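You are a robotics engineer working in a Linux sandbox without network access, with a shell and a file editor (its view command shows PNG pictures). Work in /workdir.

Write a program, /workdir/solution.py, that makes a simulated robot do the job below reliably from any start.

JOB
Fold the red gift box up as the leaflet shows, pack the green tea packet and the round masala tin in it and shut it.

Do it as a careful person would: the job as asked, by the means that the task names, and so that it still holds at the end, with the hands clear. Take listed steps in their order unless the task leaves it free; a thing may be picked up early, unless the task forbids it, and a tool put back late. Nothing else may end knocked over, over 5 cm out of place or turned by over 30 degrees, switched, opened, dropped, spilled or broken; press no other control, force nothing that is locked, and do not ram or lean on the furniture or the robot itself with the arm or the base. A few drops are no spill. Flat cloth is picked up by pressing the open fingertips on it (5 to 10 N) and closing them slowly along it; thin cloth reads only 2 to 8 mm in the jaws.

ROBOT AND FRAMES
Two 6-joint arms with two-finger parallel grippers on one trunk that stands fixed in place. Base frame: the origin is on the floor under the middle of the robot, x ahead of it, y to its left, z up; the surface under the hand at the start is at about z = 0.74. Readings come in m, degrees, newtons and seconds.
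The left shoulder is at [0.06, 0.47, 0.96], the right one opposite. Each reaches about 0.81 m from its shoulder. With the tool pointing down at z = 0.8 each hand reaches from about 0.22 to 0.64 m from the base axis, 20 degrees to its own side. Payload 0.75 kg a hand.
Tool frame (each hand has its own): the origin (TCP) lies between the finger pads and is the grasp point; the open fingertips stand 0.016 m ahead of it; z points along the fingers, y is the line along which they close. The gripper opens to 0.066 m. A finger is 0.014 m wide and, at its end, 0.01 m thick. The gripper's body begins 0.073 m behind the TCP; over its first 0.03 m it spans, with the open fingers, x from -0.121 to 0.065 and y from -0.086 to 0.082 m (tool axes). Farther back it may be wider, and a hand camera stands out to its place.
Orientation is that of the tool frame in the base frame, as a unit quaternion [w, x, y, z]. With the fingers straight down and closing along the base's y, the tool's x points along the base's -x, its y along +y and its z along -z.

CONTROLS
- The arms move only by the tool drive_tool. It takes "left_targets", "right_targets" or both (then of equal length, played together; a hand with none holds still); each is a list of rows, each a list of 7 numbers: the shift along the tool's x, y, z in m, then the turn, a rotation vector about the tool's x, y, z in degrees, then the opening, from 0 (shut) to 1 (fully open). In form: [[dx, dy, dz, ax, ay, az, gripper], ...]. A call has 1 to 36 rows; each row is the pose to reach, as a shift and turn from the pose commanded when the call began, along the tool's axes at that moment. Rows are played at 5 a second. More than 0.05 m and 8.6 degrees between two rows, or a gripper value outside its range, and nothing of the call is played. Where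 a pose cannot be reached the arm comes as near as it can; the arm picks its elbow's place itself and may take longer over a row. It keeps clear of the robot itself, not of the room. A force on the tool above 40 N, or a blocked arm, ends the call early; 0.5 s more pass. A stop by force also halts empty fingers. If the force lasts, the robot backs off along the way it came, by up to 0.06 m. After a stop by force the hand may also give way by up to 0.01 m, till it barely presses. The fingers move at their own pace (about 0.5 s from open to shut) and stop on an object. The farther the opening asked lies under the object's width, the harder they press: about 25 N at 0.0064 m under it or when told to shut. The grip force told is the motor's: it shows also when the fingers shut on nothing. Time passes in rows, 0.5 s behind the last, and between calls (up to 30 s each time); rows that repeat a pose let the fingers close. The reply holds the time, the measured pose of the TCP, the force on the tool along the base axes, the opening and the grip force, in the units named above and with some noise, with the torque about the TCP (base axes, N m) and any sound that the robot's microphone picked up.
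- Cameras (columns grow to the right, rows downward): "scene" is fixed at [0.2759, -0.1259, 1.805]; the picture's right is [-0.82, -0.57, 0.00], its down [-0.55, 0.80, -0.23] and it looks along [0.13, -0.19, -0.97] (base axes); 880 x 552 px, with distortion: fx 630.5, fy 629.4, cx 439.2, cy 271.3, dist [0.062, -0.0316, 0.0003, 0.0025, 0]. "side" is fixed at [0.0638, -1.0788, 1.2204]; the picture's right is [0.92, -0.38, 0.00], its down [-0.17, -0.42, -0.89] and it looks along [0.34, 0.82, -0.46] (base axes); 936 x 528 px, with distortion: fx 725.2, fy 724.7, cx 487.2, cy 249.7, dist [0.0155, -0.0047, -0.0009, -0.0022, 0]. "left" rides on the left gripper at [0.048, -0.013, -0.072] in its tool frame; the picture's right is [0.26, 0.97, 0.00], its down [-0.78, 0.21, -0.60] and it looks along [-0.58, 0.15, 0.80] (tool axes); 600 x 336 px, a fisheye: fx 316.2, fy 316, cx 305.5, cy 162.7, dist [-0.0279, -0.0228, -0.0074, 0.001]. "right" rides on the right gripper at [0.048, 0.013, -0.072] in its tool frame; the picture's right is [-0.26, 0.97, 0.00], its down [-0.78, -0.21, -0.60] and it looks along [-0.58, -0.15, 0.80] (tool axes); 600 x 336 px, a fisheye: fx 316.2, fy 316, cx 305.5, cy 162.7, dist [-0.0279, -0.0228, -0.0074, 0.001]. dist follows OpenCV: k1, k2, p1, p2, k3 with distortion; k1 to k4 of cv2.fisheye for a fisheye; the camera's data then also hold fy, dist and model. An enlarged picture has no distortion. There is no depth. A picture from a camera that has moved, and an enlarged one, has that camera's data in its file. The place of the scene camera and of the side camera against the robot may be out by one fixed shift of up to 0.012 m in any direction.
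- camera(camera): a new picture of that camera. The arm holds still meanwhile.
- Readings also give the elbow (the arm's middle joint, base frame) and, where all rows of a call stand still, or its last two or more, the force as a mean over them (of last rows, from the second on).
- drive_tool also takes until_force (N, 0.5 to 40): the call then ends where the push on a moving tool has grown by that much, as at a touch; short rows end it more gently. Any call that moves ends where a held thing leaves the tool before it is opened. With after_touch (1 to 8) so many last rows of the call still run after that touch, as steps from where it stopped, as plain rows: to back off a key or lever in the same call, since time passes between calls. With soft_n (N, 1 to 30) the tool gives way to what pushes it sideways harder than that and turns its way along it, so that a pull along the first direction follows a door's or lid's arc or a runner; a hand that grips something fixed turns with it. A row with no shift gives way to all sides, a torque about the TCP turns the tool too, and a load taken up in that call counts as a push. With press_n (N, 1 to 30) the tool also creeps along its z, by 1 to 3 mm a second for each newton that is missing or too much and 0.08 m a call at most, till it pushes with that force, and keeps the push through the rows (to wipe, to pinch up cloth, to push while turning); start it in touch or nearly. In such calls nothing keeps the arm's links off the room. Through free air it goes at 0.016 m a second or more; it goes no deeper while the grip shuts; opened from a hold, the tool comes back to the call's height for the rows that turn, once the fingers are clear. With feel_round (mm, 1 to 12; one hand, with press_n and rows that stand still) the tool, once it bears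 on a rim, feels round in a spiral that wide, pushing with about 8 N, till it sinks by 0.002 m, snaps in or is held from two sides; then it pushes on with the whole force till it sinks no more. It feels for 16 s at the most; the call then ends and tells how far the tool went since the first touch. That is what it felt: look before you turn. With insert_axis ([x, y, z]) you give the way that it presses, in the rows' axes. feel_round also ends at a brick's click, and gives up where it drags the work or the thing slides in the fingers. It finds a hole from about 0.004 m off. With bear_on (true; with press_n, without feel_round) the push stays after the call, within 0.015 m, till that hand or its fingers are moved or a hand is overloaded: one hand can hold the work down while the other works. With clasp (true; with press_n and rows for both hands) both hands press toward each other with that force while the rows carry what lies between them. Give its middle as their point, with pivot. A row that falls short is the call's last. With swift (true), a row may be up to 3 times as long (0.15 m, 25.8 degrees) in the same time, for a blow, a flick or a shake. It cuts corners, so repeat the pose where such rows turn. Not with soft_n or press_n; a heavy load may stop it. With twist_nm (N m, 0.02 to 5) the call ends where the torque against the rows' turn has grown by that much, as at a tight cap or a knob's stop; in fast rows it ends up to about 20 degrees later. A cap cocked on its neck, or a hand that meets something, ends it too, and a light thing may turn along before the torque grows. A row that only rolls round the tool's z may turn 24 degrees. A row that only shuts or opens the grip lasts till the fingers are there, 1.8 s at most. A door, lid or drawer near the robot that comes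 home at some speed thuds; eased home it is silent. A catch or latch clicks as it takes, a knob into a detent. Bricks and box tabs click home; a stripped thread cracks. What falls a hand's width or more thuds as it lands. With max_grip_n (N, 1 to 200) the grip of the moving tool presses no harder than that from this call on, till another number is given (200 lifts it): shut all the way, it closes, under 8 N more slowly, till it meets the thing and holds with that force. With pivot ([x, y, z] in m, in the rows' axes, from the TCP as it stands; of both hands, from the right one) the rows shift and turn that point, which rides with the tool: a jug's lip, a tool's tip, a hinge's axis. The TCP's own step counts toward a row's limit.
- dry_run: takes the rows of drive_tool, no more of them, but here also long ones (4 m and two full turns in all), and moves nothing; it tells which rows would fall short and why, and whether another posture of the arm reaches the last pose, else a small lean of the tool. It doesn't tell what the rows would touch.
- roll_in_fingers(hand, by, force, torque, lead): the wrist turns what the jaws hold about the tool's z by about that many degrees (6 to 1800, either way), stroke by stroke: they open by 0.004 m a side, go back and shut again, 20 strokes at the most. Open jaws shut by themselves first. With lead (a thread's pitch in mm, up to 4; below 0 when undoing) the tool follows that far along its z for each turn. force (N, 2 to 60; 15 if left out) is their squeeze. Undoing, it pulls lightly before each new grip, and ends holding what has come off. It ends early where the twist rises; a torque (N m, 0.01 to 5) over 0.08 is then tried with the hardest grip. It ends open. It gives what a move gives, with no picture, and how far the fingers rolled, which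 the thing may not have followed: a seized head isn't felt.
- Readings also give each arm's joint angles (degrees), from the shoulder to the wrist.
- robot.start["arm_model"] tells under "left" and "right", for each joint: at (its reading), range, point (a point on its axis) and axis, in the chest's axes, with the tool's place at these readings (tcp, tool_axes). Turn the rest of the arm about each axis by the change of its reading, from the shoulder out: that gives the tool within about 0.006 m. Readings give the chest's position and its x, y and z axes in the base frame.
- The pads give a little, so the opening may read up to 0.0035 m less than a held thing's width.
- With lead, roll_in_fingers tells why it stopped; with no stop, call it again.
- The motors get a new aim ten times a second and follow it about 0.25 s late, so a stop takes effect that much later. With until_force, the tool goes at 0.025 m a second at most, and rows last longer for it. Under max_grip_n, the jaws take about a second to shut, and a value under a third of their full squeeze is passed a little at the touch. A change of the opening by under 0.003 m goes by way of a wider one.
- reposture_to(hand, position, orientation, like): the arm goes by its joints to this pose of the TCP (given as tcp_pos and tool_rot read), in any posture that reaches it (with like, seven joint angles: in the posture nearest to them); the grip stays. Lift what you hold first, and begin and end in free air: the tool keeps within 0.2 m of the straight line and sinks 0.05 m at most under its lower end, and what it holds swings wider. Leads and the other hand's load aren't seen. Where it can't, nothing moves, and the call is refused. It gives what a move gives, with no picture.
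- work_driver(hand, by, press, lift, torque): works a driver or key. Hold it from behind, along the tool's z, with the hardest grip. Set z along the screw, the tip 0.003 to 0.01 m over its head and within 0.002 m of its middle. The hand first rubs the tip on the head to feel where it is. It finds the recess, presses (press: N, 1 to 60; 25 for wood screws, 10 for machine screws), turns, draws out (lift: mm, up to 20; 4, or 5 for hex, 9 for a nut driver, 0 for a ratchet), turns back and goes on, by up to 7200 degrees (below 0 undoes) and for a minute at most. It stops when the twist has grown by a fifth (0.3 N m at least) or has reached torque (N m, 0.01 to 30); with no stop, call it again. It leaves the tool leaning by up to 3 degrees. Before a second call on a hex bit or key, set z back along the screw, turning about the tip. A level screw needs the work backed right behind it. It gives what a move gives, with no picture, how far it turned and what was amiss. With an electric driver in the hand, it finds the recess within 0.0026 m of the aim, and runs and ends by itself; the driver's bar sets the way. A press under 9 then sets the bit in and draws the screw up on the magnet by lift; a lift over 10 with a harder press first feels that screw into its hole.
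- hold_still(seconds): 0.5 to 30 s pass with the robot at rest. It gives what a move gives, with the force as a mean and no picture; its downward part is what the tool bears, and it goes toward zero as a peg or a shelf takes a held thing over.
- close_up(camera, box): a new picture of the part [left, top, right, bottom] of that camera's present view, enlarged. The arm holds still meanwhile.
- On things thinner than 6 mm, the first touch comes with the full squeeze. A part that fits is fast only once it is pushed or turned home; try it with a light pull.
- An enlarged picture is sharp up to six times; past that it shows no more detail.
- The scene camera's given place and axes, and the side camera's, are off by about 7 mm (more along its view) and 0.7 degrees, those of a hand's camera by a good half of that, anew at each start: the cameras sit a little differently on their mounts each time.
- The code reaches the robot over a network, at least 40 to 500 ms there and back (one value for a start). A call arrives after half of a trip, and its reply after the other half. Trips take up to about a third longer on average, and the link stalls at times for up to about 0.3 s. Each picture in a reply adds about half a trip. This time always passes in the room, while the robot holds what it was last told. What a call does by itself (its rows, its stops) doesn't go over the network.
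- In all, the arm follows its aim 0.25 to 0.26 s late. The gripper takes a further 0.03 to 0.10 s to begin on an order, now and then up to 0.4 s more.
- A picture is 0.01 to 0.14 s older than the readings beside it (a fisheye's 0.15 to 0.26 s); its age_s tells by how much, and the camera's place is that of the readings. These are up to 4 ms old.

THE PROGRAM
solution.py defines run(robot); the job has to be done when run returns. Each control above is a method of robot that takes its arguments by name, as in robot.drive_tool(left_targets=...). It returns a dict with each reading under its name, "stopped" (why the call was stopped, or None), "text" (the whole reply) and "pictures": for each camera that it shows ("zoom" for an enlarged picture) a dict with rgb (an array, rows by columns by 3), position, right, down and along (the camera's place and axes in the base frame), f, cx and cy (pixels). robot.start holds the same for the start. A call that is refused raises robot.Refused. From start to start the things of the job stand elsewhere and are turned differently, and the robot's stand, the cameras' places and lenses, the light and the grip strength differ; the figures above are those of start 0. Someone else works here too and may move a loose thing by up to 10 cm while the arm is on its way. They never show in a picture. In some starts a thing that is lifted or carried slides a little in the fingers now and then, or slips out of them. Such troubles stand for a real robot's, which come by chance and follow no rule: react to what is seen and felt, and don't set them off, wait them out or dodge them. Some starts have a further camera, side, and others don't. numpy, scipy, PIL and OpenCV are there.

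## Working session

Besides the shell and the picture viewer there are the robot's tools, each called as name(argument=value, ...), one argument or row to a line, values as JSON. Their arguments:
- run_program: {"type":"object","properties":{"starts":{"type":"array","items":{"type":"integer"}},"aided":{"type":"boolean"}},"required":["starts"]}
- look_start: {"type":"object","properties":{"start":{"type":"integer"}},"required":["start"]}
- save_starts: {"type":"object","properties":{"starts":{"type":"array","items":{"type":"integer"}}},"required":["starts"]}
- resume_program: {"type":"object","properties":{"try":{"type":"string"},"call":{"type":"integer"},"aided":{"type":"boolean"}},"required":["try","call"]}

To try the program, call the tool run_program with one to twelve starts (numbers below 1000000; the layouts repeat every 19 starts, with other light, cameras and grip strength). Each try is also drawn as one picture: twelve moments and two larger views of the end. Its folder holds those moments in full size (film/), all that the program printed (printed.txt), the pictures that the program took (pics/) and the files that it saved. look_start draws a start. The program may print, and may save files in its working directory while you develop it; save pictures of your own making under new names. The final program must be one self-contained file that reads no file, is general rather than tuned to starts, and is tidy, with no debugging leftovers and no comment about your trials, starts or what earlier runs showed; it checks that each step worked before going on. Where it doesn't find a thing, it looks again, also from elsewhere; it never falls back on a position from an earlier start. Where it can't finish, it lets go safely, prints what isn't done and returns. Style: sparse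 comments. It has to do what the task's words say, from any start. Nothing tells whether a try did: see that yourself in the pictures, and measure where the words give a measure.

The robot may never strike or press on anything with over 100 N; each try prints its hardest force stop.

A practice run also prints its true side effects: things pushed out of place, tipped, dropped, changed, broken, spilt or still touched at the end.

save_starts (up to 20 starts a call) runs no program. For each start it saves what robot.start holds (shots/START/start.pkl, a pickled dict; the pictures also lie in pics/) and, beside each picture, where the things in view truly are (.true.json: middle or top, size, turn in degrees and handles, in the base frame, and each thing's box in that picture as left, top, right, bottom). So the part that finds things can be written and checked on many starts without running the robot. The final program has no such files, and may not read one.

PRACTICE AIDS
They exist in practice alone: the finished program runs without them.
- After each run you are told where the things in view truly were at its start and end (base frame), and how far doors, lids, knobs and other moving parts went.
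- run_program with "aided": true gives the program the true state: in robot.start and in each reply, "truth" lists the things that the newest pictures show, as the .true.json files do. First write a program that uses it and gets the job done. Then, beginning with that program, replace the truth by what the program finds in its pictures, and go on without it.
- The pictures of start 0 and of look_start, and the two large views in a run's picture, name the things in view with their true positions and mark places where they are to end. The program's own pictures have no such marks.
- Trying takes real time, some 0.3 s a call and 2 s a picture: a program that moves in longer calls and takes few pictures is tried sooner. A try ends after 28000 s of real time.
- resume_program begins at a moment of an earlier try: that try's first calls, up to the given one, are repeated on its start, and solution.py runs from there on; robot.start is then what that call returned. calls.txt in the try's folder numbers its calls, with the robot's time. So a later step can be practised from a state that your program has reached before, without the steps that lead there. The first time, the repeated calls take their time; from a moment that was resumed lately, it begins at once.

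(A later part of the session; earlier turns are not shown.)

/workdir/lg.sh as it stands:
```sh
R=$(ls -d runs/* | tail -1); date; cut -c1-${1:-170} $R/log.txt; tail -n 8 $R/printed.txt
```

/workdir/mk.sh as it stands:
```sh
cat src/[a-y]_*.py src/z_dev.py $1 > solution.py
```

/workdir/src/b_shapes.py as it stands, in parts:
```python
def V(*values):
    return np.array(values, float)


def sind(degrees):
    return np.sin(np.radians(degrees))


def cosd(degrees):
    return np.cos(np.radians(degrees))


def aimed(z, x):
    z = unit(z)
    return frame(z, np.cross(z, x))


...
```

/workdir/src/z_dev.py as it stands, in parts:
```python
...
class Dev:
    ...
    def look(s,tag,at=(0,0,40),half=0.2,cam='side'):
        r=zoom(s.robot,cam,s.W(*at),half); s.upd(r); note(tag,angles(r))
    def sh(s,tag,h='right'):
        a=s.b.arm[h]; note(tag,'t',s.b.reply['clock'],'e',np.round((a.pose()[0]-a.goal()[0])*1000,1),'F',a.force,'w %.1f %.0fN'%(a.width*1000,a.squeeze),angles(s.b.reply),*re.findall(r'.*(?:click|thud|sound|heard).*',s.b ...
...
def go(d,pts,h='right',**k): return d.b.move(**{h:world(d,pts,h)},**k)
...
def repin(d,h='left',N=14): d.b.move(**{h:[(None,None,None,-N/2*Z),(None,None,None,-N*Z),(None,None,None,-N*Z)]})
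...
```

View /workdir/v/a.png

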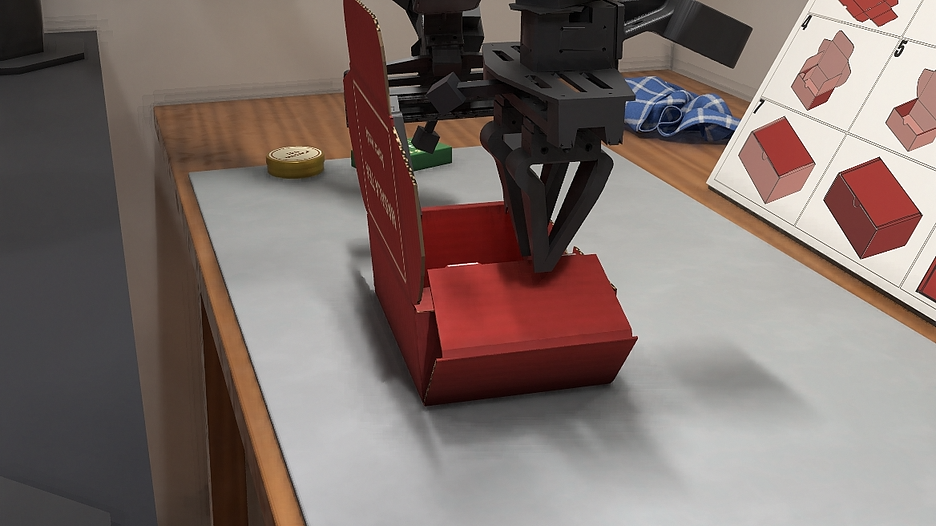

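```bash
cd /workdir && cat > e39.py <<'E'
def run(robot):
    d=Dev(robot,('right',)); b=d.b; a=d.r; s=-1
    repin(d,N=16)
    d.look('0',(0,0,40),.3)
    def I(x,z,lean,g,N=0):
        w=V(-s*sind(lean),0,-cosd(lean)); return (V(s*(x+g/2*cosd(lean)),-12,z-g/2*sind(lean)),aimed(w,Y),g,N)
    O=lambda x,z,lean,ox=88.5: I(x,z,lean,(ox-x)/cosd(lean))
    go(d,[I(100,100,10,30),I(112,100,28,66)],step=.012); d.sh('rest')
    go(d,[I(110,80,28,66),I(102,68,28,66),I(82,69,28,66),I(62,67,28,66),O(62,66,28,102),O(58,65,28,93),O(52,63,28)],step=.006); d.sh('28')
    for w in (O(48,50,14),O(50,35,0),O(53,22,0,88),O(58,14,0,88),O(64,11,0,87),O(68,11,0,87)):
        go(d,[w],step=.006); d.sh(str(w[0].round()))
    R=aimed(-Z,Y)
    Q=lambda z,g,N=0: (V(s*(83.6-max(g-7,0)/2),-12,z),R,g,N)
    go(d,[Q(11,14),Q(11,10),Q(11,7)]+[Q(11,0)]*5,limit=22); d.sh('shut')
    for N in (5,10,15,20,25,30):
        if 'click' in b.heard: break
        go(d,[Q(11,0,N)]*2,step=.002); d.sh('down %d'%N)
    go(d,[Q(11,0,0)]+[(V(s*83.6,-12,12),R,g,0) for g in (12,24,24)]+[(V(s*83.6,-12,80),R,24,0)],limit=200); d.look('end',(0,0,40),.3)
E
sh mk.sh e39.py
```

```text
(no output)
```

resume_program(
  try="050_start16",
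  call=338,
  aided=true,
)

```text
start 16: the program ran to its end; ended at 595 s after 21 calls; force stops 0; side effects: tea mailer right dust is still touched; tea mailer right roll is still touched; tea mailer right inner is still touched; picture: runs/051_start16/film.png
truly, at the start (base frame, m): red gift box middle [0.384, -0.132, 0.747], turned -90.0 degrees; green tea packet middle [0.448, 0.246, 0.754], turned 20.0 degrees; red gift box inside top [0.388, -0.132, 0.748], turned -90.0 degrees; round masala tin middle [0.346, 0.259, 0.754], turned 31.0 degrees; red gift box front wall middle [0.299, -0.132, 0.747], turned to 0.0 degrees (shut 90.0, open 0.0); red gift box right front ear middle [0.301, -0.24, 0.747], turned to -0.0 degrees (shut 90.0, open 0.0); red gift box left front ear middle [0.301, -0.024, 0.747], turned to -0.0 degrees (shut 90.0, open 0.0); red gift box left inner wall middle [0.384, 0.045, 0.747], turned to -0.0 degrees (shut 90.0, open 0.0); red gift box right outer wall middle [0.384, -0.247, 0.747], turned to 0.0 degrees (shut 90.0, open 0.0); red gift box left outer wall middle [0.384, -0.017, 0.747], turned to 0.0 degrees (shut 90.0, open 0.0); grey work board middle [0.457, -0.132, 0.743], turned -90.0 degrees; red gift box back wall middle [0.469, -0.132, 0.747], turned to -0.0 degrees (shut 90.0, open 0.0); red gift box left wall top middle [0.384, 0.014, 0.747], turned to -0.0 degrees (shut 90.0, open 0.0); red gift box right wall top middle [0.384, -0.278, 0.747], turned to -0.0 degrees (shut 90.0, open 0.0); red gift box right back ear middle [0.467, -0.24, 0.747], turned to 0.0 degrees (shut 90.0, open 0.0); red gift box left back ear middle [0.467, -0.024, 0.747], turned to 0.0 degrees (shut 90.0, open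 0.0)
truly, at the end (base frame, m): red gift box middle [0.399, -0.137, 0.747], turned 88.0 degrees; green tea packet middle [0.448, 0.247, 0.754], turned 19.0 degrees; red gift box inside top [0.395, -0.137, 0.748], turned 88.0 degrees; round masala tin middle [0.346, 0.26, 0.754], turned 31.0 degrees; red gift box right wall top middle [0.402, -0.054, 0.805], turned to 97.1 degrees (shut 90.0, open 0.0); red gift box left wall top middle [0.396, -0.221, 0.806], turned to 78.5 degrees (shut 90.0, open 0.0); red gift box right inner wall middle [0.402, -0.056, 0.776], turned to 82.1 degrees (shut 90.0, open 0.0); red gift box right outer wall middle [0.402, -0.051, 0.776], turned to 89.5 degrees (shut 90.0, open 0.0); red gift box right front ear middle [0.435, -0.055, 0.776], turned to 89.5 degrees (shut 90.0, open 0.0); red gift box right back ear middle [0.368, -0.053, 0.776], turned to 89.5 degrees (shut 90.0, open 0.0); red gift box left inner wall middle [0.396, -0.218, 0.778], turned to 100.7 degrees (shut 90.0, open 0.0); red gift box left outer wall middle [0.396, -0.223, 0.776], turned to 89.6 degrees (shut 90.0, open 0.0); red gift box left front ear middle [0.429, -0.222, 0.776], turned to 89.5 degrees (shut 90.0, open 0.0); red gift box left back ear middle [0.363, -0.22, 0.776], turned to 89.5 degrees (shut 90.0, open 0.0); red gift box left lid wing middle [0.33, -0.234, 0.861], turned to 0.6 degrees (shut 90.0, open 0.0); red gift box right lid wing middle [0.337, -0.036, 0.861], turned to 0.8 degrees (shut 90.0, open 0.0)
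truly, parts that move: red gift box front wall turns from 90 (shut) to 0 (open) degrees: 0 at the start, 0 to 87.3 on the way, 87.3 at the end; red gift box right front ear turns from 90 (shut) to 0 (open) degrees: -0 at the start, -0 to 89.5 on the way, 89.5 at the end; red gift box left front ear turns from 90 (shut) to 0 (open) degrees: -0 at the start, -0 to 89.8 on the way, 89.5 at the end; red gift box left inner wall turns from 90 (shut) to 0 (open) degrees: -0 at the start, -0 to 106 on the way, 100.7 at the end; red gift box right outer wall turns from 90 (shut) to 0 (open) degrees: 0 at the start, 0 to 89.6 on the way, 89.5 at the end; red gift box left outer wall turns from 90 (shut) to 0 (open) degrees: 0 at the start, 0 to 90.3 on the way, 89.6 at the end; red gift box back wall turns from 90 (shut) to 0 (open) degrees: -0 at the start, -0 to -0 on the way, -0 at the end; red gift box left wall top turns from 90 (shut) to 0 (open) degrees: -0 at the start, -0 to 98.3 on the way, 78.5 at the end
```

```bash
cd /workdir && sh lg.sh 200 | sed 's/ rbe=[0-9]*//; s/ rfe=[0-9]*//; s/ row=[0-9]*//; s/ riw=[0-9]*//; s/ rwt=[0-9]*//'; tail -2 runs/051*/calls.txt
```

```text
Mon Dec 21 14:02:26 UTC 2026
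0 lbe=84 lfe=88 liw=46 low=50 lwt=57 box [0.397, -0.14, 0.747] yaw 87.0 tilt 0
rest t 570.8 e [ 1.4 -2.   1.1] F [0.9 0.1 2.4] w 65.8 0N fw=87 lfe=88 liw=46 low=49 lwt=56 box [0.398, -0.139, 0.748] yaw 87.0 tilt 0
28 t 576.1 e [-0.1 -1.7  0.1] F [-4.9 -3.1  1.2] w 40.8 0N lbe=89 lfe=89 liw=46 low=83 lwt=56 box [0.399, -0.139, 0.747] yaw 88.0 tilt 0
[-68. -12.  45.] t 577.4 e [-0.1 -0.3 -0. ] F [-4.8 -3.5  1.6] w 41.3 1N fw=87 lbe=89 lfe=89 liw=52 low=84 lwt=65 box [0.399, -0.138, 0.747] yaw 88.0 tilt 0
[-69. -12.  35.] t 578.8 e [ 0.6  0.4 -0.4] F [-4.8 -4.7  2.1] w 38.1 0N fw=87 lbe=89 lfe=89 liw=66 low=87 lwt=70 box [0.399, -0.138, 0.747] yaw 88.0 tilt 0
[-70. -12.  22.] t 580.1 e [0.7 0.7 0.7] F [-0.6  2.4  2.2] w 34.6 0N fw=87 lbe=89 lfe=89 liw=68 low=88 lwt=80 box [0.399, -0.138, 0.747] yaw 88.0 tilt 0
[-73. -12.  14.] t 581.3 e [0.3 1.4 0.3] F [1.1 1.3 2.9] w 29.9 0N fw=87 lbe=89 lfe=89 liw=71 low=89 lwt=86 box [0.4, -0.138, 0.748] yaw 88.0 tilt 0
[-76. -12.  11.] t 582.2 e [0.8 0.9 0.3] F [1.3 1.5 2.9] w 22.5 0N fw=87 lbe=89 lfe=89 liw=74 low=89 lwt=90 box [0.4, -0.138, 0.748] yaw 88.0 tilt 0
[-78. -12.  11.] t 583.1 e [0.8 2.2 0.3] F [ 4.5  4.8 -4.6] w 18.8 0N fw=87 lbe=89 lfe=89 liw=76 low=89 lwt=91 box [0.4, -0.138, 0.748] yaw 88.0 tilt 0
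shut t 585.5 e [0.4 2.7 0.7] F [ 6.4  7.1 -0.9] w 6.1 20N fw=87 lbe=90 lfe=90 liw=106 low=90 lwt=74 box [0.4, -0.138, 0.747] yaw 88.0 tilt 0
down 5 t 586.6 e [-0.6  2.5  0.2] F [5.9 8.4 0.6] w 6.1 19N fw=87 lbe=90 lfe=90 liw=106 low=90 lwt=74 box [0.399, -0.138, 0.747] yaw 88.0 tilt 0
down 10 t 587.7 e [-1.1  2.3 -0.1] F [7.6 7.8 0.3] w 6.1 20N fw=87 lbe=90 lfe=90 liw=106 low=90 lwt=74 box [0.399, -0.138, 0.747] yaw 88.0 tilt 0
down 15 t 588.8 e [-1.1  2.2 -0. ] F [5.4 6.3 4. ] w 6.1 20N fw=87 lbe=90 lfe=90 liw=106 low=90 lwt=74 box [0.399, -0.138, 0.747] yaw 88.0 tilt 0
down 20 t 589.9 e [-1.1  2.3 -0. ] F [5.6 6.4 9.2] w 6.1 20N fw=87 lbe=90 lfe=90 liw=106 low=90 lwt=74 box [0.399, -0.138, 0.747] yaw 88.0 tilt 0
down 25 t 590.9 e [-1.1  2.2 -0. ] F [ 5.5  5.4 12.5] w 6.1 19N fw=87 lbe=90 lfe=90 liw=106 low=90 lwt=74 box [0.399, -0.138, 0.747] yaw 88.0 tilt 0
down 30 t 592.0 e [-1.   2.2 -0. ] F [ 0.8  3.9 14.3] w 6.1 20N fw=87 lbe=90 lfe=90 liw=105 low=90 lwt=75 box [0.399, -0.138, 0.747] yaw 88.0 tilt 0
end lbe=90 lfe=90 liw=101 low=90 lwt=78 box [0.399, -0.137, 0.747] yaw 88.0 tilt 0
358 594.1 s drive_tool
359 594.3 s close_up
```

```bash
cd /workdir && ls && cat mk.sh lg.sh && wc -l src/* && cat src/a_motion.py
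```

```text
an1.py
an2.py
an3.py
an4.py
e1.py
e10.py
e11.py
e12.py
e13.py
e14.py
e15.py
e16.py
e17.py
e18.py
e19.py
e2.py
e20.py
e21.py
e22.py
e23.py
e24.py
e25.py
e26.py
e27.py
e28.py
e29.py
e3.py
e30.py
e31.py
e32.py
e33.py
e34.py
e35.py
e36.py
e37.py
e38.py
e39.py
e4.py
e5.py
e6.py
e7.py
e8.py
e9.py
fits.pkl
kin.py
lg.sh
lib0.py
loc.py
log.txt
mk.sh
montage.py
pics
rect.py
runs
shots
solution.py
src
start0
t1.py
t2.py
t3.py
t4.py
t5.py
t6.py
t7.py
v
vis.py
cat src/[a-y]_*.py src/z_dev.py $1 > solution.py
R=$(ls -d runs/* | tail -1); date; cut -c1-${1:-170} $R/log.txt; tail -n 8 $R/printed.txt
  274 src/a_motion.py
   87 src/b_shapes.py
  151 src/z_dev.py
  512 total
import re

import cv2
import numpy as np
from scipy.ndimage import map_coordinates
from scipy.optimize import least_squares
from scipy.spatial.transform import Rotation as Rot

X, Y, Z = np.eye(3)
DOWN = np.diag([-1.0, 1.0, -1.0])
HANDS = ("left", "right")
JOINTS = [0, 1, 3, 4, 5, 6]
TIP = 0.016
OPEN = 0.066
CROOK = np.arctan2(0.0596, 0.3)
STIFF = np.array([50.0, 280.0, 240.0, 30.0, 40.0, 12.0])
PLAY = np.radians([0.3, 0.23, 0.3, 0.19, 0.15, 0.28])
LOADED_PLAY = np.radians([0, 0.055, 0.03, 0, 0, 0])
SAG = np.radians([0, 0.13, 0.13, 0.67, 0.33, 0])


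class Trouble(Exception):
    pass


def unit(v):
    v = np.asarray(v, float)
    return v / np.linalg.norm(v)


def spin(axis, angle):
    x, y, z = axis
    K = np.array([[0, -z, y], [z, 0, -x], [-y, x, 0]])
    return np.eye(3) + np.sin(angle) * K + (1 - np.cos(angle)) * K @ K


def rot(axis, degrees):
    return spin(unit(axis), np.radians(degrees))


def exp(v):
    n = np.linalg.norm(v)
    return spin(np.asarray(v) / n, n) if n > 1e-12 else np.eye(3)


def log(R):
    v = np.array([R[2, 1] - R[1, 2], R[0, 2] - R[2, 0], R[1, 0] - R[0, 1]]) / 2
    s, c = np.linalg.norm(v), (np.trace(R) - 1) / 2
    if c < -0.9:
        return Rot.from_matrix(R).as_rotvec()
    return v * (np.arctan2(s, c) / s) if s > 1e-12 else v


def frame(z, y):
    z = unit(z)
    y = unit(np.asarray(y, float) - z * (np.asarray(y, float) @ z))
    return np.c_[np.cross(y, z), y, z]


def about(axis, angle):
    c, s = np.cos(angle), np.sin(angle)
    i, j = (axis + 1) % 3, (axis + 2) % 3
    R = np.zeros(np.shape(angle) + (3, 3))
    R[..., axis, axis], R[..., i, i], R[..., j, j], R[..., j, i], R[..., i, j] = 1, c, c, s, -s
    return R


def wrap(angle):
    return (angle + np.pi) % (2 * np.pi) - np.pi


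class Arm:
    """Kinematics of one arm. Poses are those of the point between the fingertips."""

    def __init__(self, start, hand):
        m = start["arm_model"][hand]
        self.hand = hand
        P = np.array(m["point"])[JOINTS] @ np.array(start["chest axes"]) + start["chest position"]
        self.shoulder = P[1]
        self.upper, self.fore = np.linalg.norm(P[2] - P[1]), np.linalg.norm(P[4] - P[2])
        self.reach = np.linalg.norm(np.array(m["tcp"]) - m["point"][5]) + TIP
        self.sign = np.where([1, 0, 0, 1, 0, 1], np.sign(m["axis"][0][2]), 1)
        self.limits = np.radians(m["range"])[JOINTS] + np.radians([1.0, -1.0])
        self.offset = np.zeros(6)
        self.bias = np.zeros(6)
        self.read(start)
        self.sync()
        self.grip = self.width

    def links(self, q):
        R, p, P, A = np.eye(3), self.shoulder, [], []
        bones = (0 * Z, self.upper * (np.sin(CROOK) * X + np.cos(CROOK) * Z), self.fore * Z, 0 * Z, 0 * Z, self.reach * Z)
        for axis, angle, bone in zip((2, 1, 1, 2, 1, 2), q, bones):
            R = R @ about(axis, angle)
            P.append(p)
            A.append(R[:, axis])
            p = p + R @ bone
        return p, R, np.array(P), np.array(A)

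    def fk(self, q):
        return self.links(q)[:2]

    def ik(self, p, R, flip=False):
        """Joint angles for any number of poses, and how far each lies inside the arm's range (radians)."""
        w = p - self.reach * R[..., 2] - self.shoulder
        r, a, b = np.hypot(w[..., 0], w[..., 1]), self.upper, self.fore
        c = (r * r + w[..., 2] ** 2 - a * a - b * b) / (2 * a * b)
        bend = np.arccos(np.clip(c, -1, 1))
        yaw = np.arctan2(w[..., 1], w[..., 0])
        lift = np.arctan2(r, w[..., 2]) - np.arctan2(b * np.sin(bend), a + b * np.cos(bend))
        M = about(1, -lift - bend) @ about(2, -yaw) @ R
        s = np.where(flip, -1, 1)
        q = np.stack([yaw, lift - CROOK, bend + CROOK, np.arctan2(s * M[..., 1, 2], s * M[..., 0, 2]),
                      s * np.arccos(np.clip(M[..., 2, 2], -1, 1)), np.arctan2(s * M[..., 2, 1], -s * M[..., 2, 0])], -1)
        room = np.minimum(q - self.limits[:, 0], self.limits[:, 1] - q).min(-1)
        return q, np.minimum(room, (0.97 - c) * 2)

    def nearest(self, p, R, q):
        both, room = self.ik(np.array([p, p]), np.array([R, R]), np.array([False, True]))
        k = np.abs(both - q).sum(1).argmin()
        return both[k], room[k]

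    def read(self, reply):
        h = self.hand
        w, x, y, z = reply[h + "_tool_rot"]
        R = Rot.from_quat([x, y, z, w]).as_matrix()
        self.told = (np.array(reply[h + "_tcp_pos"]) + TIP * R[:, 2], R)
        q = np.radians(reply[h + "_joint angles"])[JOINTS] * self.sign
        fine = self.nearest(*self.told, q)[0]
        self.q = fine if np.abs(fine - q).max() < 0.02 else q
        self.width = reply[h + "_grip_width"]
        self.squeeze = reply[h + "_grip_force"]
        self.force = np.array(reply[h + "_ft_force"])

    def sync(self, cmd=None):
        self.cmd = cmd or self.told
        self.aim = self.q + self.offset
        self.way = np.zeros(6)
        self.push = np.zeros(3)

    def pose(self):
        return self.fk(self.q + self.offset)

    def goal(self):
        return self.fk(self.aim)

    def plan(self, points, step, turn):
        """Joint rows along straight lines through (place, orientation, opening, push) points."""
        (p0, R0), g0, f0, q, rows = self.goal(), self.grip, self.push, self.aim, []
        for point in points:
            p, R, g, f = (*point, None, None, None)[:4]
            f = f0 if f is None else np.asarray(f, float)
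            p = p0 if p is None else np.asarray(p, float)
            R = R0 if R is None else R
            g = g0 if g is None else g
            r = log(R0.T @ R)
            n = int(np.ceil(max(np.linalg.norm(p - p0) / step, np.degrees(np.linalg.norm(r)) / turn, 1) - 1e-3))
            for t in np.arange(1, n + 1) / n:
                last, (q, room) = q, self.nearest(p0 + (p - p0) * t, R0 @ exp(r * t), q)
                if room < -0.01 or np.abs(q - last).max() > 1:
                    raise Trouble("the %s hand can't reach %s" % (self.hand, np.round(p0 + (p - p0) * t, 3)))
                rows.append((q, g0 + (g - g0) * t, f0 + (f - f0) * t))
            p0, R0, g0, f0 = p, R, g, f
        return rows

    def lead(self, q):
        """The command that brings the joints to q against their friction."""
        self.way = np.clip(self.way + (q - self.aim) / np.radians(0.04), -1, 1)
        self.aim = q
        p, R, P, axes = self.links(q)
        give = np.cross(axes, p - P) @ self.push / STIFF
        masses = (((P[1] + P[2]) / 2, 2), (P[2] + 0.55 * (P[4] - P[2]), 4), (P[4] + R @ [-0.012, 0, 0.075], 6))
        load = sum(-9.81 * np.cross(axes, c - P)[:, 2] * (np.arange(6) < n) for c, n in masses)
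        return self.fk(q - self.offset + self.bias + (PLAY + LOADED_PLAY * np.abs(load)) * self.way - SAG * load + give)


class Body:
    def __init__(self, robot):
        self.robot = robot
        self.arm = {h: Arm(robot.start, h) for h in HANDS}
        self.reply = robot.start

    def move(self, step=0.035, turn=6.5, limit=None, **points):
        return self.play({h: self.arm[h].plan(p, step, turn) for h, p in points.items()}, limit)

    def commands(self, rows):
        """The poses to command for joint rows of one hand or both, in steps that the robot takes."""
        last = {h: (*self.arm[h].cmd, self.arm[h].grip) for h in rows}
        for i in range(max(map(len, rows.values()))):
            new, n = {}, 1
            for h in rows:
                arm = self.arm[h]
                q, arm.grip, arm.push = rows[h][min(i, len(rows[h]) - 1)]
                p, R = arm.lead(q)
                turn = log(last[h][1].T @ R)
                new[h] = p, turn
                n = max(n, np.linalg.norm(p - last[h][0]) / 0.045, np.degrees(np.linalg.norm(turn)) / 8.2)
            n = int(np.ceil(n))
            for t in np.arange(1, n + 1) / n:
                row = {h: (last[h][0] + (p - last[h][0]) * t, last[h][1] @ exp(turn * t), self.arm[h].grip) for h, (p, turn) in new.items()}
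                yield row
            last = row

    def send(self, todo, limit):
        """Plays as many commands as fit in one call, and tells how many."""
        args, base = {h + "_targets": [] for h in todo[0]}, {h: self.arm[h].cmd for h in todo[0]}
        for n, row in enumerate(todo[:36], 1):
            for h, (p, R, grip) in row.items():
                p0, R0 = base[h]
                self.arm[h].cmd = p, R
                shift = R0.T @ (p - TIP * R[:, 2] - p0 + TIP * R0[:, 2])
                args[h + "_targets"].append([*map(float, shift), *map(float, np.degrees(log(R0.T @ R))), float(np.clip(grip / OPEN, 0, 1))])
            if max(np.linalg.norm(targets[-1][3:6]) for targets in args.values()) > 100:
                break
        self.take(self.robot.drive_tool(**args, **({"max_grip_n": limit} if limit else {})))
        return n

    def play(self, rows, limit=None):
        todo = list(self.commands(rows))
        self.heard, self.slipped = "", False
        while todo:
            others = {h: (*arm.cmd, arm.grip) for h, arm in self.arm.items() if h not in rows}
            n, stop = self.send(todo, limit), self.reply["stopped"]
            self.heard += "".join(re.findall(r"heard:.*", self.reply["text"]))
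            short = [h for h in rows if h + " hand out of reach" in self.reply["text"]]
            if stop:
                note("  STOP", stop[:90])
                for arm in self.arm.values():
                    arm.cmd = arm.told
                if others:
                    self.send([others], None)
            if stop and "left the tool" in stop:
                n, self.slipped = int(re.search(r"row (\d+)", stop).group(1)), True
                todo = todo[min(n, len(todo) - 1):]
                continue
            if stop or short:
                note("  HALT", short)
                for h in rows:
                    self.arm[h].sync()
                raise Trouble("a hand was stopped" if stop else "a hand fell short of its aim")
            todo = todo[n:]

    def repose(self, hand, q):
        arm = self.arm[hand]
        p, R = arm.fk(q - arm.offset)
        x, y, z, w = Rot.from_matrix(R).as_quat()
        like = np.insert(np.degrees((q - arm.offset) * arm.sign), 2, 0)
        self.take(self.robot.reposture_to(hand=hand, position=(p - TIP * R[:, 2]).tolist(), orientation=[w, x, y, z], like=like.tolist()))
        arm.sync((p, R))
        arm.aim = q

    def take(self, reply):
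        self.reply = reply
        for arm in self.arm.values():
            arm.read(reply)

    def settle(self, *hands, tol=0.0008, tries=3):
        """Work the last millimetres off; only for hands that are in free air."""
        for _ in range(tries):
            rows = {}
            for h in hands:
                arm = self.arm[h]
                (p, R), (a, A) = arm.pose(), arm.goal()
                if np.linalg.norm(p - a) < tol and np.linalg.norm(log(R @ A.T)) < tol / 0.15:
                    continue
                e = arm.aim - arm.q - arm.offset
                big = np.abs(e) > np.radians(0.03)
                onward = big & (e * arm.way > 0) & (np.abs(arm.way) > 0.9)
                arm.bias = np.clip(arm.bias + np.where(onward, e, 0), -0.03, 0.03)
                arm.way = np.where(big, np.sign(e), arm.way)
                rows[h] = [(arm.aim, arm.grip, arm.push)]
            if not rows:
                break
            self.play(rows)
```

```bash
cd /workdir && cat src/b_shapes.py src/z_dev.py
```

```text
def V(*values):
    return np.array(values, float)


def sind(degrees):
    return np.sin(np.radians(degrees))


def cosd(degrees):
    return np.cos(np.radians(degrees))


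def aimed(z, x):
    z = unit(z)
    return frame(z, np.cross(z, x))


def both_halves(half):
    return half + [(-x, y) for x, y in reversed(half) if x]


def blank():
    """Panels of the blank in mm, x to the right and y toward the lid: parent, a point of the crease, way out, outline."""
    ear = [(83.3, 58), (132, 58), (135.2, 62), (135.2, 96), (111, 110.5), (83.3, 112)]
    wing = [(77.7, 116), (86, 117), (95, 121.5), (102, 127), (116.7, 143.5), (127.5, 162), (127.5, 200.5), (77.7, 219.5)]
    panels = {
        "base": (None, (0, 0), (0, 0), both_halves([(86, -56), (86, 56)])),
        "front": ("base", (0, -56), (0, -1), both_halves([(0, -103.5), (5, -105), (8.7, -108.5), (10, -113.5), (83.3, -113.5), (83.3, -56)])),
        "back": ("base", (0, 56), (0, 1), both_halves([(83.3, 56), (83.3, 114)])),
        "lid": ("back", (0, 114), (0, 1), both_halves([(77.7, 114), (77.7, 223)])),
        "tuck": ("lid", (0, 223), (0, 1), both_halves([(73.5, 223), (73.5, 255), (72, 263), (67.5, 270), (60, 274.3), (52, 275.5)])),
    }
    for s in (1, -1):
        for name, parent, at, outline in (
            ("front ear", "front", 83.3, [(x, -y) for x, y in ear]),
            ("back ear", "back", 83.3, ear),
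            ("wing", "lid", 77.7, wing),
            ("outer", "base", 86, [(86, -56), (143.9, -56), (143.9, 56), (86, 56)]),
            ("rim", ("outer", s), 143.9, [(143.9, -53.5), (148.7, -53.5), (148.7, 53.5), (143.9, 53.5)]),
            ("inner", ("rim", s), 148.7, [(148.7, -53.3), (205.3, -50.5), (205.3, 50.5), (148.7, 53.3)]),
        ):
            panels[name, s] = (parent, (s * at, 0), (s, 0), [(s * x, y) for x, y in outline])
    return panels


PANELS = blank()


def unfold(angles):
    """For each panel the turn and shift that take it from the flat blank to its place."""
    placed = {}
    for name, (parent, at, out, _) in PANELS.items():
        R, t = placed.get(parent, (np.eye(3), np.zeros(3)))
        S = rot(np.cross(V(*out, 0), Z), angles[name]) if angles.get(name) else np.eye(3)
        placed[name] = R @ S, t + R @ (V(*at, 1) - S @ V(*at, 1))
    return placed


def strew(outline, gap):
    outline = np.array(outline, np.float32)
    rim = [a + (b - a) * t for a, b in zip(outline, np.roll(outline, -1, 0)) for t in np.arange(0, 1, gap / np.linalg.norm(b - a))]
    low, high = outline.min(0), outline.max(0)
    grid = [(x, y) for x in np.arange(low[0], high[0], 1.5 * gap) for y in np.arange(low[1], high[1], 1.5 * gap)]
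    return np.insert(np.array(rim + [g for g in grid if cv2.pointPolygonTest(outline, g, True) > gap / 2]), 2, 1, 1)


DOTS = {name: strew(panel[3], 8) for name, panel in PANELS.items()}


def gripper(opening):
    """The gripper as blocks in mm (low corner, high corner), from the point between the fingertips."""
    h = opening / 2
    return V([(-7, h, -32), (7, h + 10, 0)], [(-7, -h - 10, -32), (7, -h, 0)],
             [(-19, h, -89), (15, h + 23, -32)], [(-19, -h - 23, -89), (15, -h, -32)],
             [(-22, -86, -119), (22, 86, -89)], [(22, -25, -110), (65, 25, -80)],
             [(-121, -25, -135), (-22, 25, -89)], [(-45, -40, -240), (40, 40, -119)])


def gap_to(blocks, points):
    d = np.maximum(blocks[:, None, 0] - points, points - blocks[:, None, 1])
    return np.linalg.norm(np.maximum(d, 0), axis=-1) + np.minimum(d.max(-1), 0)


def corners(blocks):
    return np.array([[b[i, 0], b[j, 1], b[k, 2]] for b in blocks for i in (0, 1) for j in (0, 1) for k in (0, 1)])
import time, pickle
np.set_printoptions(precision=4,suppress=True,linewidth=200)
LOG=open('log.txt','a')
def note(*a): print(*a,file=LOG,flush=True)
def show(b,h,tag=''):
    a=b.arm[h]; (p,R),(g,G)=a.pose(),a.goal()
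    note(tag,h[0],'t',b.reply.get('clock'),'p',p,'e',np.round((p-g)*1000,1),np.round(np.degrees(log(R@G.T)),1),'F',a.force,'w %.1f %.0fN'%(a.width*1000,a.squeeze),*re.findall(r'.*(?:click|thud|sound|heard).*',b.reply['text']))
def angles(r):
    T={t['name'].replace('red gift box','').strip():t for t in r['truth']}
    s=' '.join(''.join(w[0] for w in n.split())+'=%.0f'%t['now'] for n,t in sorted(T.items()) if 'now' in t and abs(t['now'])>2)
    if '' in T: s+=' box %s yaw %s tilt %s'%(T['']['centre'],T['']['yaw'],T['']['tilt'])
    return s
def thing(r,n): return [t for t in r['truth'] if t['name']==n][0]
def boxframe(r):
    t=thing(r,'red gift box'); return np.array(t['centre'])-[0,0,0.001],rot(Z,t['yaw'])
CAMS={}
def zoom(robot,cam,p,half):
    if cam not in CAMS: CAMS[cam]=robot.start['pictures'][cam] if cam in robot.start.get('pictures',{}) else robot.camera(camera=cam)['pictures'][cam]
    c=CAMS[cam]
    d=np.array(p)-c['position']; z=d@c['along']; u=c['cx']+c['f']*(d@c['right'])/z; v=c['cy']+c['f']*(d@c['down'])/z
    H,W=c['rgb'].shape[:2]; a=min(half*c['f']/z,W/2); b=a*H/W
    u=np.clip(u,a,W-a); v=np.clip(v,b,H-b)
    return robot.close_up(camera=cam,box=[int(u-a),int(v-b),int(u+a),int(v+b)])
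class Dev:
    def __init__(s,robot,sync=('right','left')):
        s.robot=robot; s.b=Body(robot); s.r=s.b.arm['right']; s.l=s.b.arm['left']
        s.r.offset=np.radians([-0.1,-0.4,0.2,1.2,-0.7,-2.3]); s.l.offset=np.radians([0.1,1.2,-1.2,-1.9,1.6,-2.0])*s.l.sign; s.r.sync(); s.l.sync()
        s.T={}; s.upd(robot.start)
        for h in sync: s.b.repose(h,s.b.arm[h].aim)
    def upd(s,r=None):
        r=r or s.b.reply
        for t in r['truth']: s.T[t['name'].replace('red gift box','').strip()]=t
        if any(t['name']=='red gift box' for t in r['truth']): s.c,s.B=boxframe(r)
    def ang(s,n): return s.T[n]['now'] if n in s.T else 0
    def W(s,x,y,z): return s.c+s.B@np.array([x,y,z])/1000
    def look(s,tag,at=(0,0,40),half=0.2,cam='side'):
        r=zoom(s.robot,cam,s.W(*at),half); s.upd(r); note(tag,angles(r))
    def sh(s,tag,h='right'):
        a=s.b.arm[h]; note(tag,'t',s.b.reply['clock'],'e',np.round((a.pose()[0]-a.goal()[0])*1000,1),'F',a.force,'w %.1f %.0fN'%(a.width*1000,a.squeeze),angles(s.b.reply),*re.findall(r'.*(?:click|thud|sound|heard).*',s.b.reply['text']))
    def pin(s,p,way,g=0.0,tilt=40,N=14,h='left'):
        way=unit(way); z=way*np.sin(np.radians(tilt))-Z*np.cos(np.radians(tilt)); R=frame(z,np.cross(Z,way)); a=s.b.arm[h]
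        p=p+Z*0.007*np.sin(np.radians(tilt))
        s.b.move(**{h:[(p+0.1*Z-0.03*way,R,g,0*Z),(p+0.025*Z,R)]}); f0=a.force[2]
        for k in range(12):
            s.b.move(**{h:[(p+(0.012-0.004*k)*Z,R)]},step=0.005)
            e=(a.pose()[0]-a.goal()[0])[2]
            if a.force[2]>N: break
        s.sh('pin k=%d'%k,h)
    def unpin(s,h='left',back=0.1):
        p,R=s.b.arm[h].goal(); s.b.move(**{h:[(p+0.03*Z,R,None,0*Z)]},step=0.015); s.b.move(**{h:[(p+0.08*Z-back*R[:,2],R)]})

def world(d,pts,h='right',pose=None):
    c,B=pose or (d.c,d.B); fix=V(0.0025,0,0) if h=='right' else 0*X
    out=[]
    for pt in pts:
        p,R,g,N=(*pt,None,None)[:4]
        out.append((c+fix+B@p/1000,B@R,None if g is None else g/1000,None if N is None else (-N*Z if np.isscalar(N) else B@N)))
    return out
def go(d,pts,h='right',**k): return d.b.move(**{h:world(d,pts,h)},**k)
def travel(d,pt,h='right',flip=False,high=0.9):
    a=d.b.arm[h]; p,R,g,_=world(d,[pt],h)[0]; p0,R0=a.goal(); g=a.grip if g is None else g
    def raised(p,R,f):
        for z in np.arange(max(high,p[2]),p[2]-.011,-.01):
            t=V(p[0],p[1],max(z,p[2])); q,room=a.ik(t,R,f)
            if room>0.03 or z<p[2]+.001: return t,q
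        raise Trouble('no way up %s'%p)
    f0=a.aim[4]<0; a.bias*=.3
    t0,q0=raised(p0,R0,f0); t1,q1=raised(p,R,flip)
    rows=a.plan([(t0,R0,None,0*Z)],.04,7)
    if f0!=flip:
        d.b.play({h:rows}); d.b.repose(h,q1); rows=[]
    else:
        ts=np.linspace(0,1,60); L=[a.fk(q0+(q1-q0)*t) for t in ts]
        n=int(np.ceil(59*max(max(np.linalg.norm(u[0]-v[0])/.04,np.degrees(np.linalg.norm(log(u[1].T@v[1])))/7) for u,v in zip(L,L[1:]))))
        rows+=[(q0+(q1-q0)*t,g,0*Z) for t in np.arange(1,n+1)/n]
        d.b.play({h:rows},200)
    d.b.move(**{h:[(p,R,g,0*Z)]},limit=200)
def p1(d,o,u,xdir,L,phi0,phi1,N=24,P=8,h='right',high=0.84,hold=0,most=46):
    b=d.b; a=b.arm[h]; ax=np.cross(u,Z); R0=aimed(-Z,xdir); R0=frame(-Z,u*np.sign(R0[:,1]@u))
    dd=min(9,(66-L*cosd(phi0))/2+1)
    def at(lam,w,N,g=None,up=0):
        S=rot(ax,lam)
        return (o-u*(dd+10)+S@u*(w/2+10)+up*Z,S@R0,w if g is None else g,N)
    flat=phi0<4; pose=d.c,d.B
    lam=-2.3 if flat else 2
    travel(d,at(lam,66,0,up=45),h,high=high); go(d,[at(lam,66,0,up=8)],h,step=.02); b.settle(h); d.sh('settled %s'%np.degrees(a.bias).round(2),h)
    go(d,[at(lam,66,0,up=2),at(lam,66,N/3,up=1),at(lam,66,N,up=1),at(lam,66,N,up=1)],h,step=0.004); out=[]
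    T=lambda: np.dot(b.reply[h+'_wrist_torque'],d.B@ax)
    if flat:
        out.append('%.2f'%T())
        while lam<1 and T()>0.55:
            lam+=0.25; go(d,[at(lam,66,N,up=1)],h); out.append('%.2f'%T())
        gap=66-L-dd; dd-=gap-1
        w=66-gap+1
    else: w=L*cosd(phi0)+dd
    go(d,[at(lam,w,N,w-9,up=1)]*5,h,limit=P); d.sh('closed %s'%out,h)
    dd=a.width*1000+.5-L*cosd(phi0) if not flat else dd
    E=lambda f: np.array([dd+10+L*cosd(f),L*sind(f)-1])
    s=E(phi0)@[-sind(lam),cosd(lam)]; rows=[]
    for f in np.linspace(phi0,phi1,int((phi1-phi0)/5)+2)[1:]:
        e=E(f); n=np.linalg.norm(e); lam=np.degrees(np.arctan2(e[1],e[0])-np.arcsin(s/n)); w=np.sqrt(n*n-s*s)-10
        rows.append(at(lam,w,N*.7,max(w-10,0)))
        if lam>most: break
    go(d,rows,h); d.sh('lean %.0f w %.0f'%(lam,w),h)
    if hold: b.take(d.robot.hold_still(seconds=hold)); d.sh('held',h)
    go(d,[at(lam,w,5),at(lam,(w+66)/2,5),at(lam,66,5),at(lam,66,0,up=5),at(lam,66,0,up=10)],h,limit=200)
    p,R=a.goal(); b.move(**{h:[(p-0.04*R[:,2],R)]},step=0.02); d.sh('away',h); d.upd()
def front(x,r,phi,g,N=0,sg=1,lam=None,off=0):
    t=V(0,-cosd(phi),sind(phi)); z=-t if lam is None else -V(0,-cosd(lam),sind(lam))
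    return (V(x,-56,1)+r*t+off*np.cross(X,z),aimed(z,sg*X),g,N)
def slide(d,c1,yaw1,pt,h='right',lift=1.5):
    y0=np.degrees(np.arctan2(d.B[1,0],d.B[0,0])); c0=d.c; c1=V(*c1,c0[2]); n=int(max(abs(yaw1-y0)/5,np.linalg.norm(c1-c0)/.015))+2
    d.b.move(**{h:[world(d,[pt],h,(c0+(c1-c0)*t+lift*Z/1000,rot(Z,y0+(yaw1-y0)*t)))[0] for t in np.linspace(0,1,n)]})
    d.c,d.B=c1,rot(Z,yaw1)

def pin(d,p,way,tilt=40,N=12,g=66,h='left'):
    way=unit(way); z=way*sind(tilt)-Z*cosd(tilt); R=aimed(z,-Z); p=V(*p)+Z*7*sind(tilt)
    travel(d,(p-40*z+10*Z,R,g,0),h,high=.88); go(d,[(p+8*Z,R)],h); d.b.settle(h,tol=.0015)
    go(d,[(p,R,g,0),(p,R,g,N/2),(p,R,g,N),(p,R,g,N)],h,step=.004); d.sh('pinned',h); d.upd()
def unpin(d,h='left'):
    p,R=d.b.arm[h].goal(); d.b.move(**{h:[(p,R,None,0*Z),(p+0.015*Z,R),(p+0.04*Z-0.08*R[:,2],R)]})
def earpose(s,end,eps,zc,az,tilt,phi,r=42,back=0):
    t=V(0,end*cosd(phi),sind(phi)); m=V(0,-end*sind(phi),cosd(phi)); e=cosd(eps)*X*s+sind(eps)*m; n=sind(eps)*X*s-cosd(eps)*m
    z=-V(s*sind(tilt)*cosd(az),sind(tilt)*sind(az),cosd(tilt)); R=aimed(z,-Z)
    C=np.array([[x,y,0] for x in(-7,7) for y in (-10,10)])@R.T
    return (V(83.3*s,56*end,1)+r*e+zc*t+n*(1-(C@n).min())-back*z,R,0,0)
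def ear(d,s,end,flip=True,top=145,first=True):
    az,tilt=(-15,54) if end>0 else (0,52)
    P=lambda eps,zc,phi=80,back=0: earpose(s,end,eps,zc,az,tilt,phi,back=back)
    travel(d,P(-16,25,75,45),flip=flip,high=.9 if first else .7); d.b.settle('right',tol=.002); go(d,[P(-16,25,75)],step=.02); d.sh('behind')
    for e,z in ((20,25),(55,22),(90,20),(120,17),(top,15)):
        go(d,[P(e-17,z),P(e,z)],step=.008); d.sh(e)
    d.look('bent',(60,0,30),.2,cam='scene')
    d.b.take(d.robot.hold_still(seconds=6)); d.sh('held')
    go(d,[P(e,z) for e,z in ((125,17),(105,19),(85,20),(60,22))]+[P(60,22,back=70)],step=.015); d.sh('free')
def rollpose(s,o,bend,g,h=8,y=-12,bx=None):
    e=lambda a: V(cosd(a),sind(a)); psi=o+bend
    c=V(86,1)+57.9*e(o)+4.8*e(o+max(bend*.28,bend-100)); n=e(psi-90)
    if psi<=90: q=c+56.6*e(psi)+n+V(10,-h)
    elif psi<=180: q=c+(56.6-h)*e(psi)+n+V(10,0)
    else: q=c+(46.6-h)*e(psi)+n
    if bx is not None: g=min(bx-q[0],66)
    return (V(s*(q[0]+g/2),y,q[1]),aimed(-Z,Y),g,0)
def pinchear(s,end,eps,phi,g,t0=30,e0=36,up=0,N=0,sg=1):
    t=V(0,end*cosd(phi),sind(phi)); m=V(0,-end*sind(phi),cosd(phi)); e=cosd(eps)*X*s+sind(eps)*m
    return (V(83.3*s,56*end,1)+e0*e+(t0+up)*t,aimed(-t,sg*e),g,N)
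def repin(d,h='left',N=14): d.b.move(**{h:[(None,None,None,-N/2*Z),(None,None,None,-N*Z),(None,None,None,-N*Z)]})
def rimpin(d,s,N=12,tilt=52,y=-5,g=44):
    z=V(-s*sind(tilt),0,-cosd(tilt)); R=aimed(z,-Z); p=V(s*87,y,60)+8*z+7*V(-s*cosd(tilt),0,sind(tilt))
    travel(d,(p-30*z+15*Z,R,g,0),'left',high=.9); go(d,[(p+8*Z,R)],'left'); d.b.settle('left',tol=.0015)
    go(d,[(p,R,g,0),(p,R,g,N/2),(p,R,g,N),(p,R,g,N)],'left',step=.004); d.sh('pinned','left'); d.upd()
```

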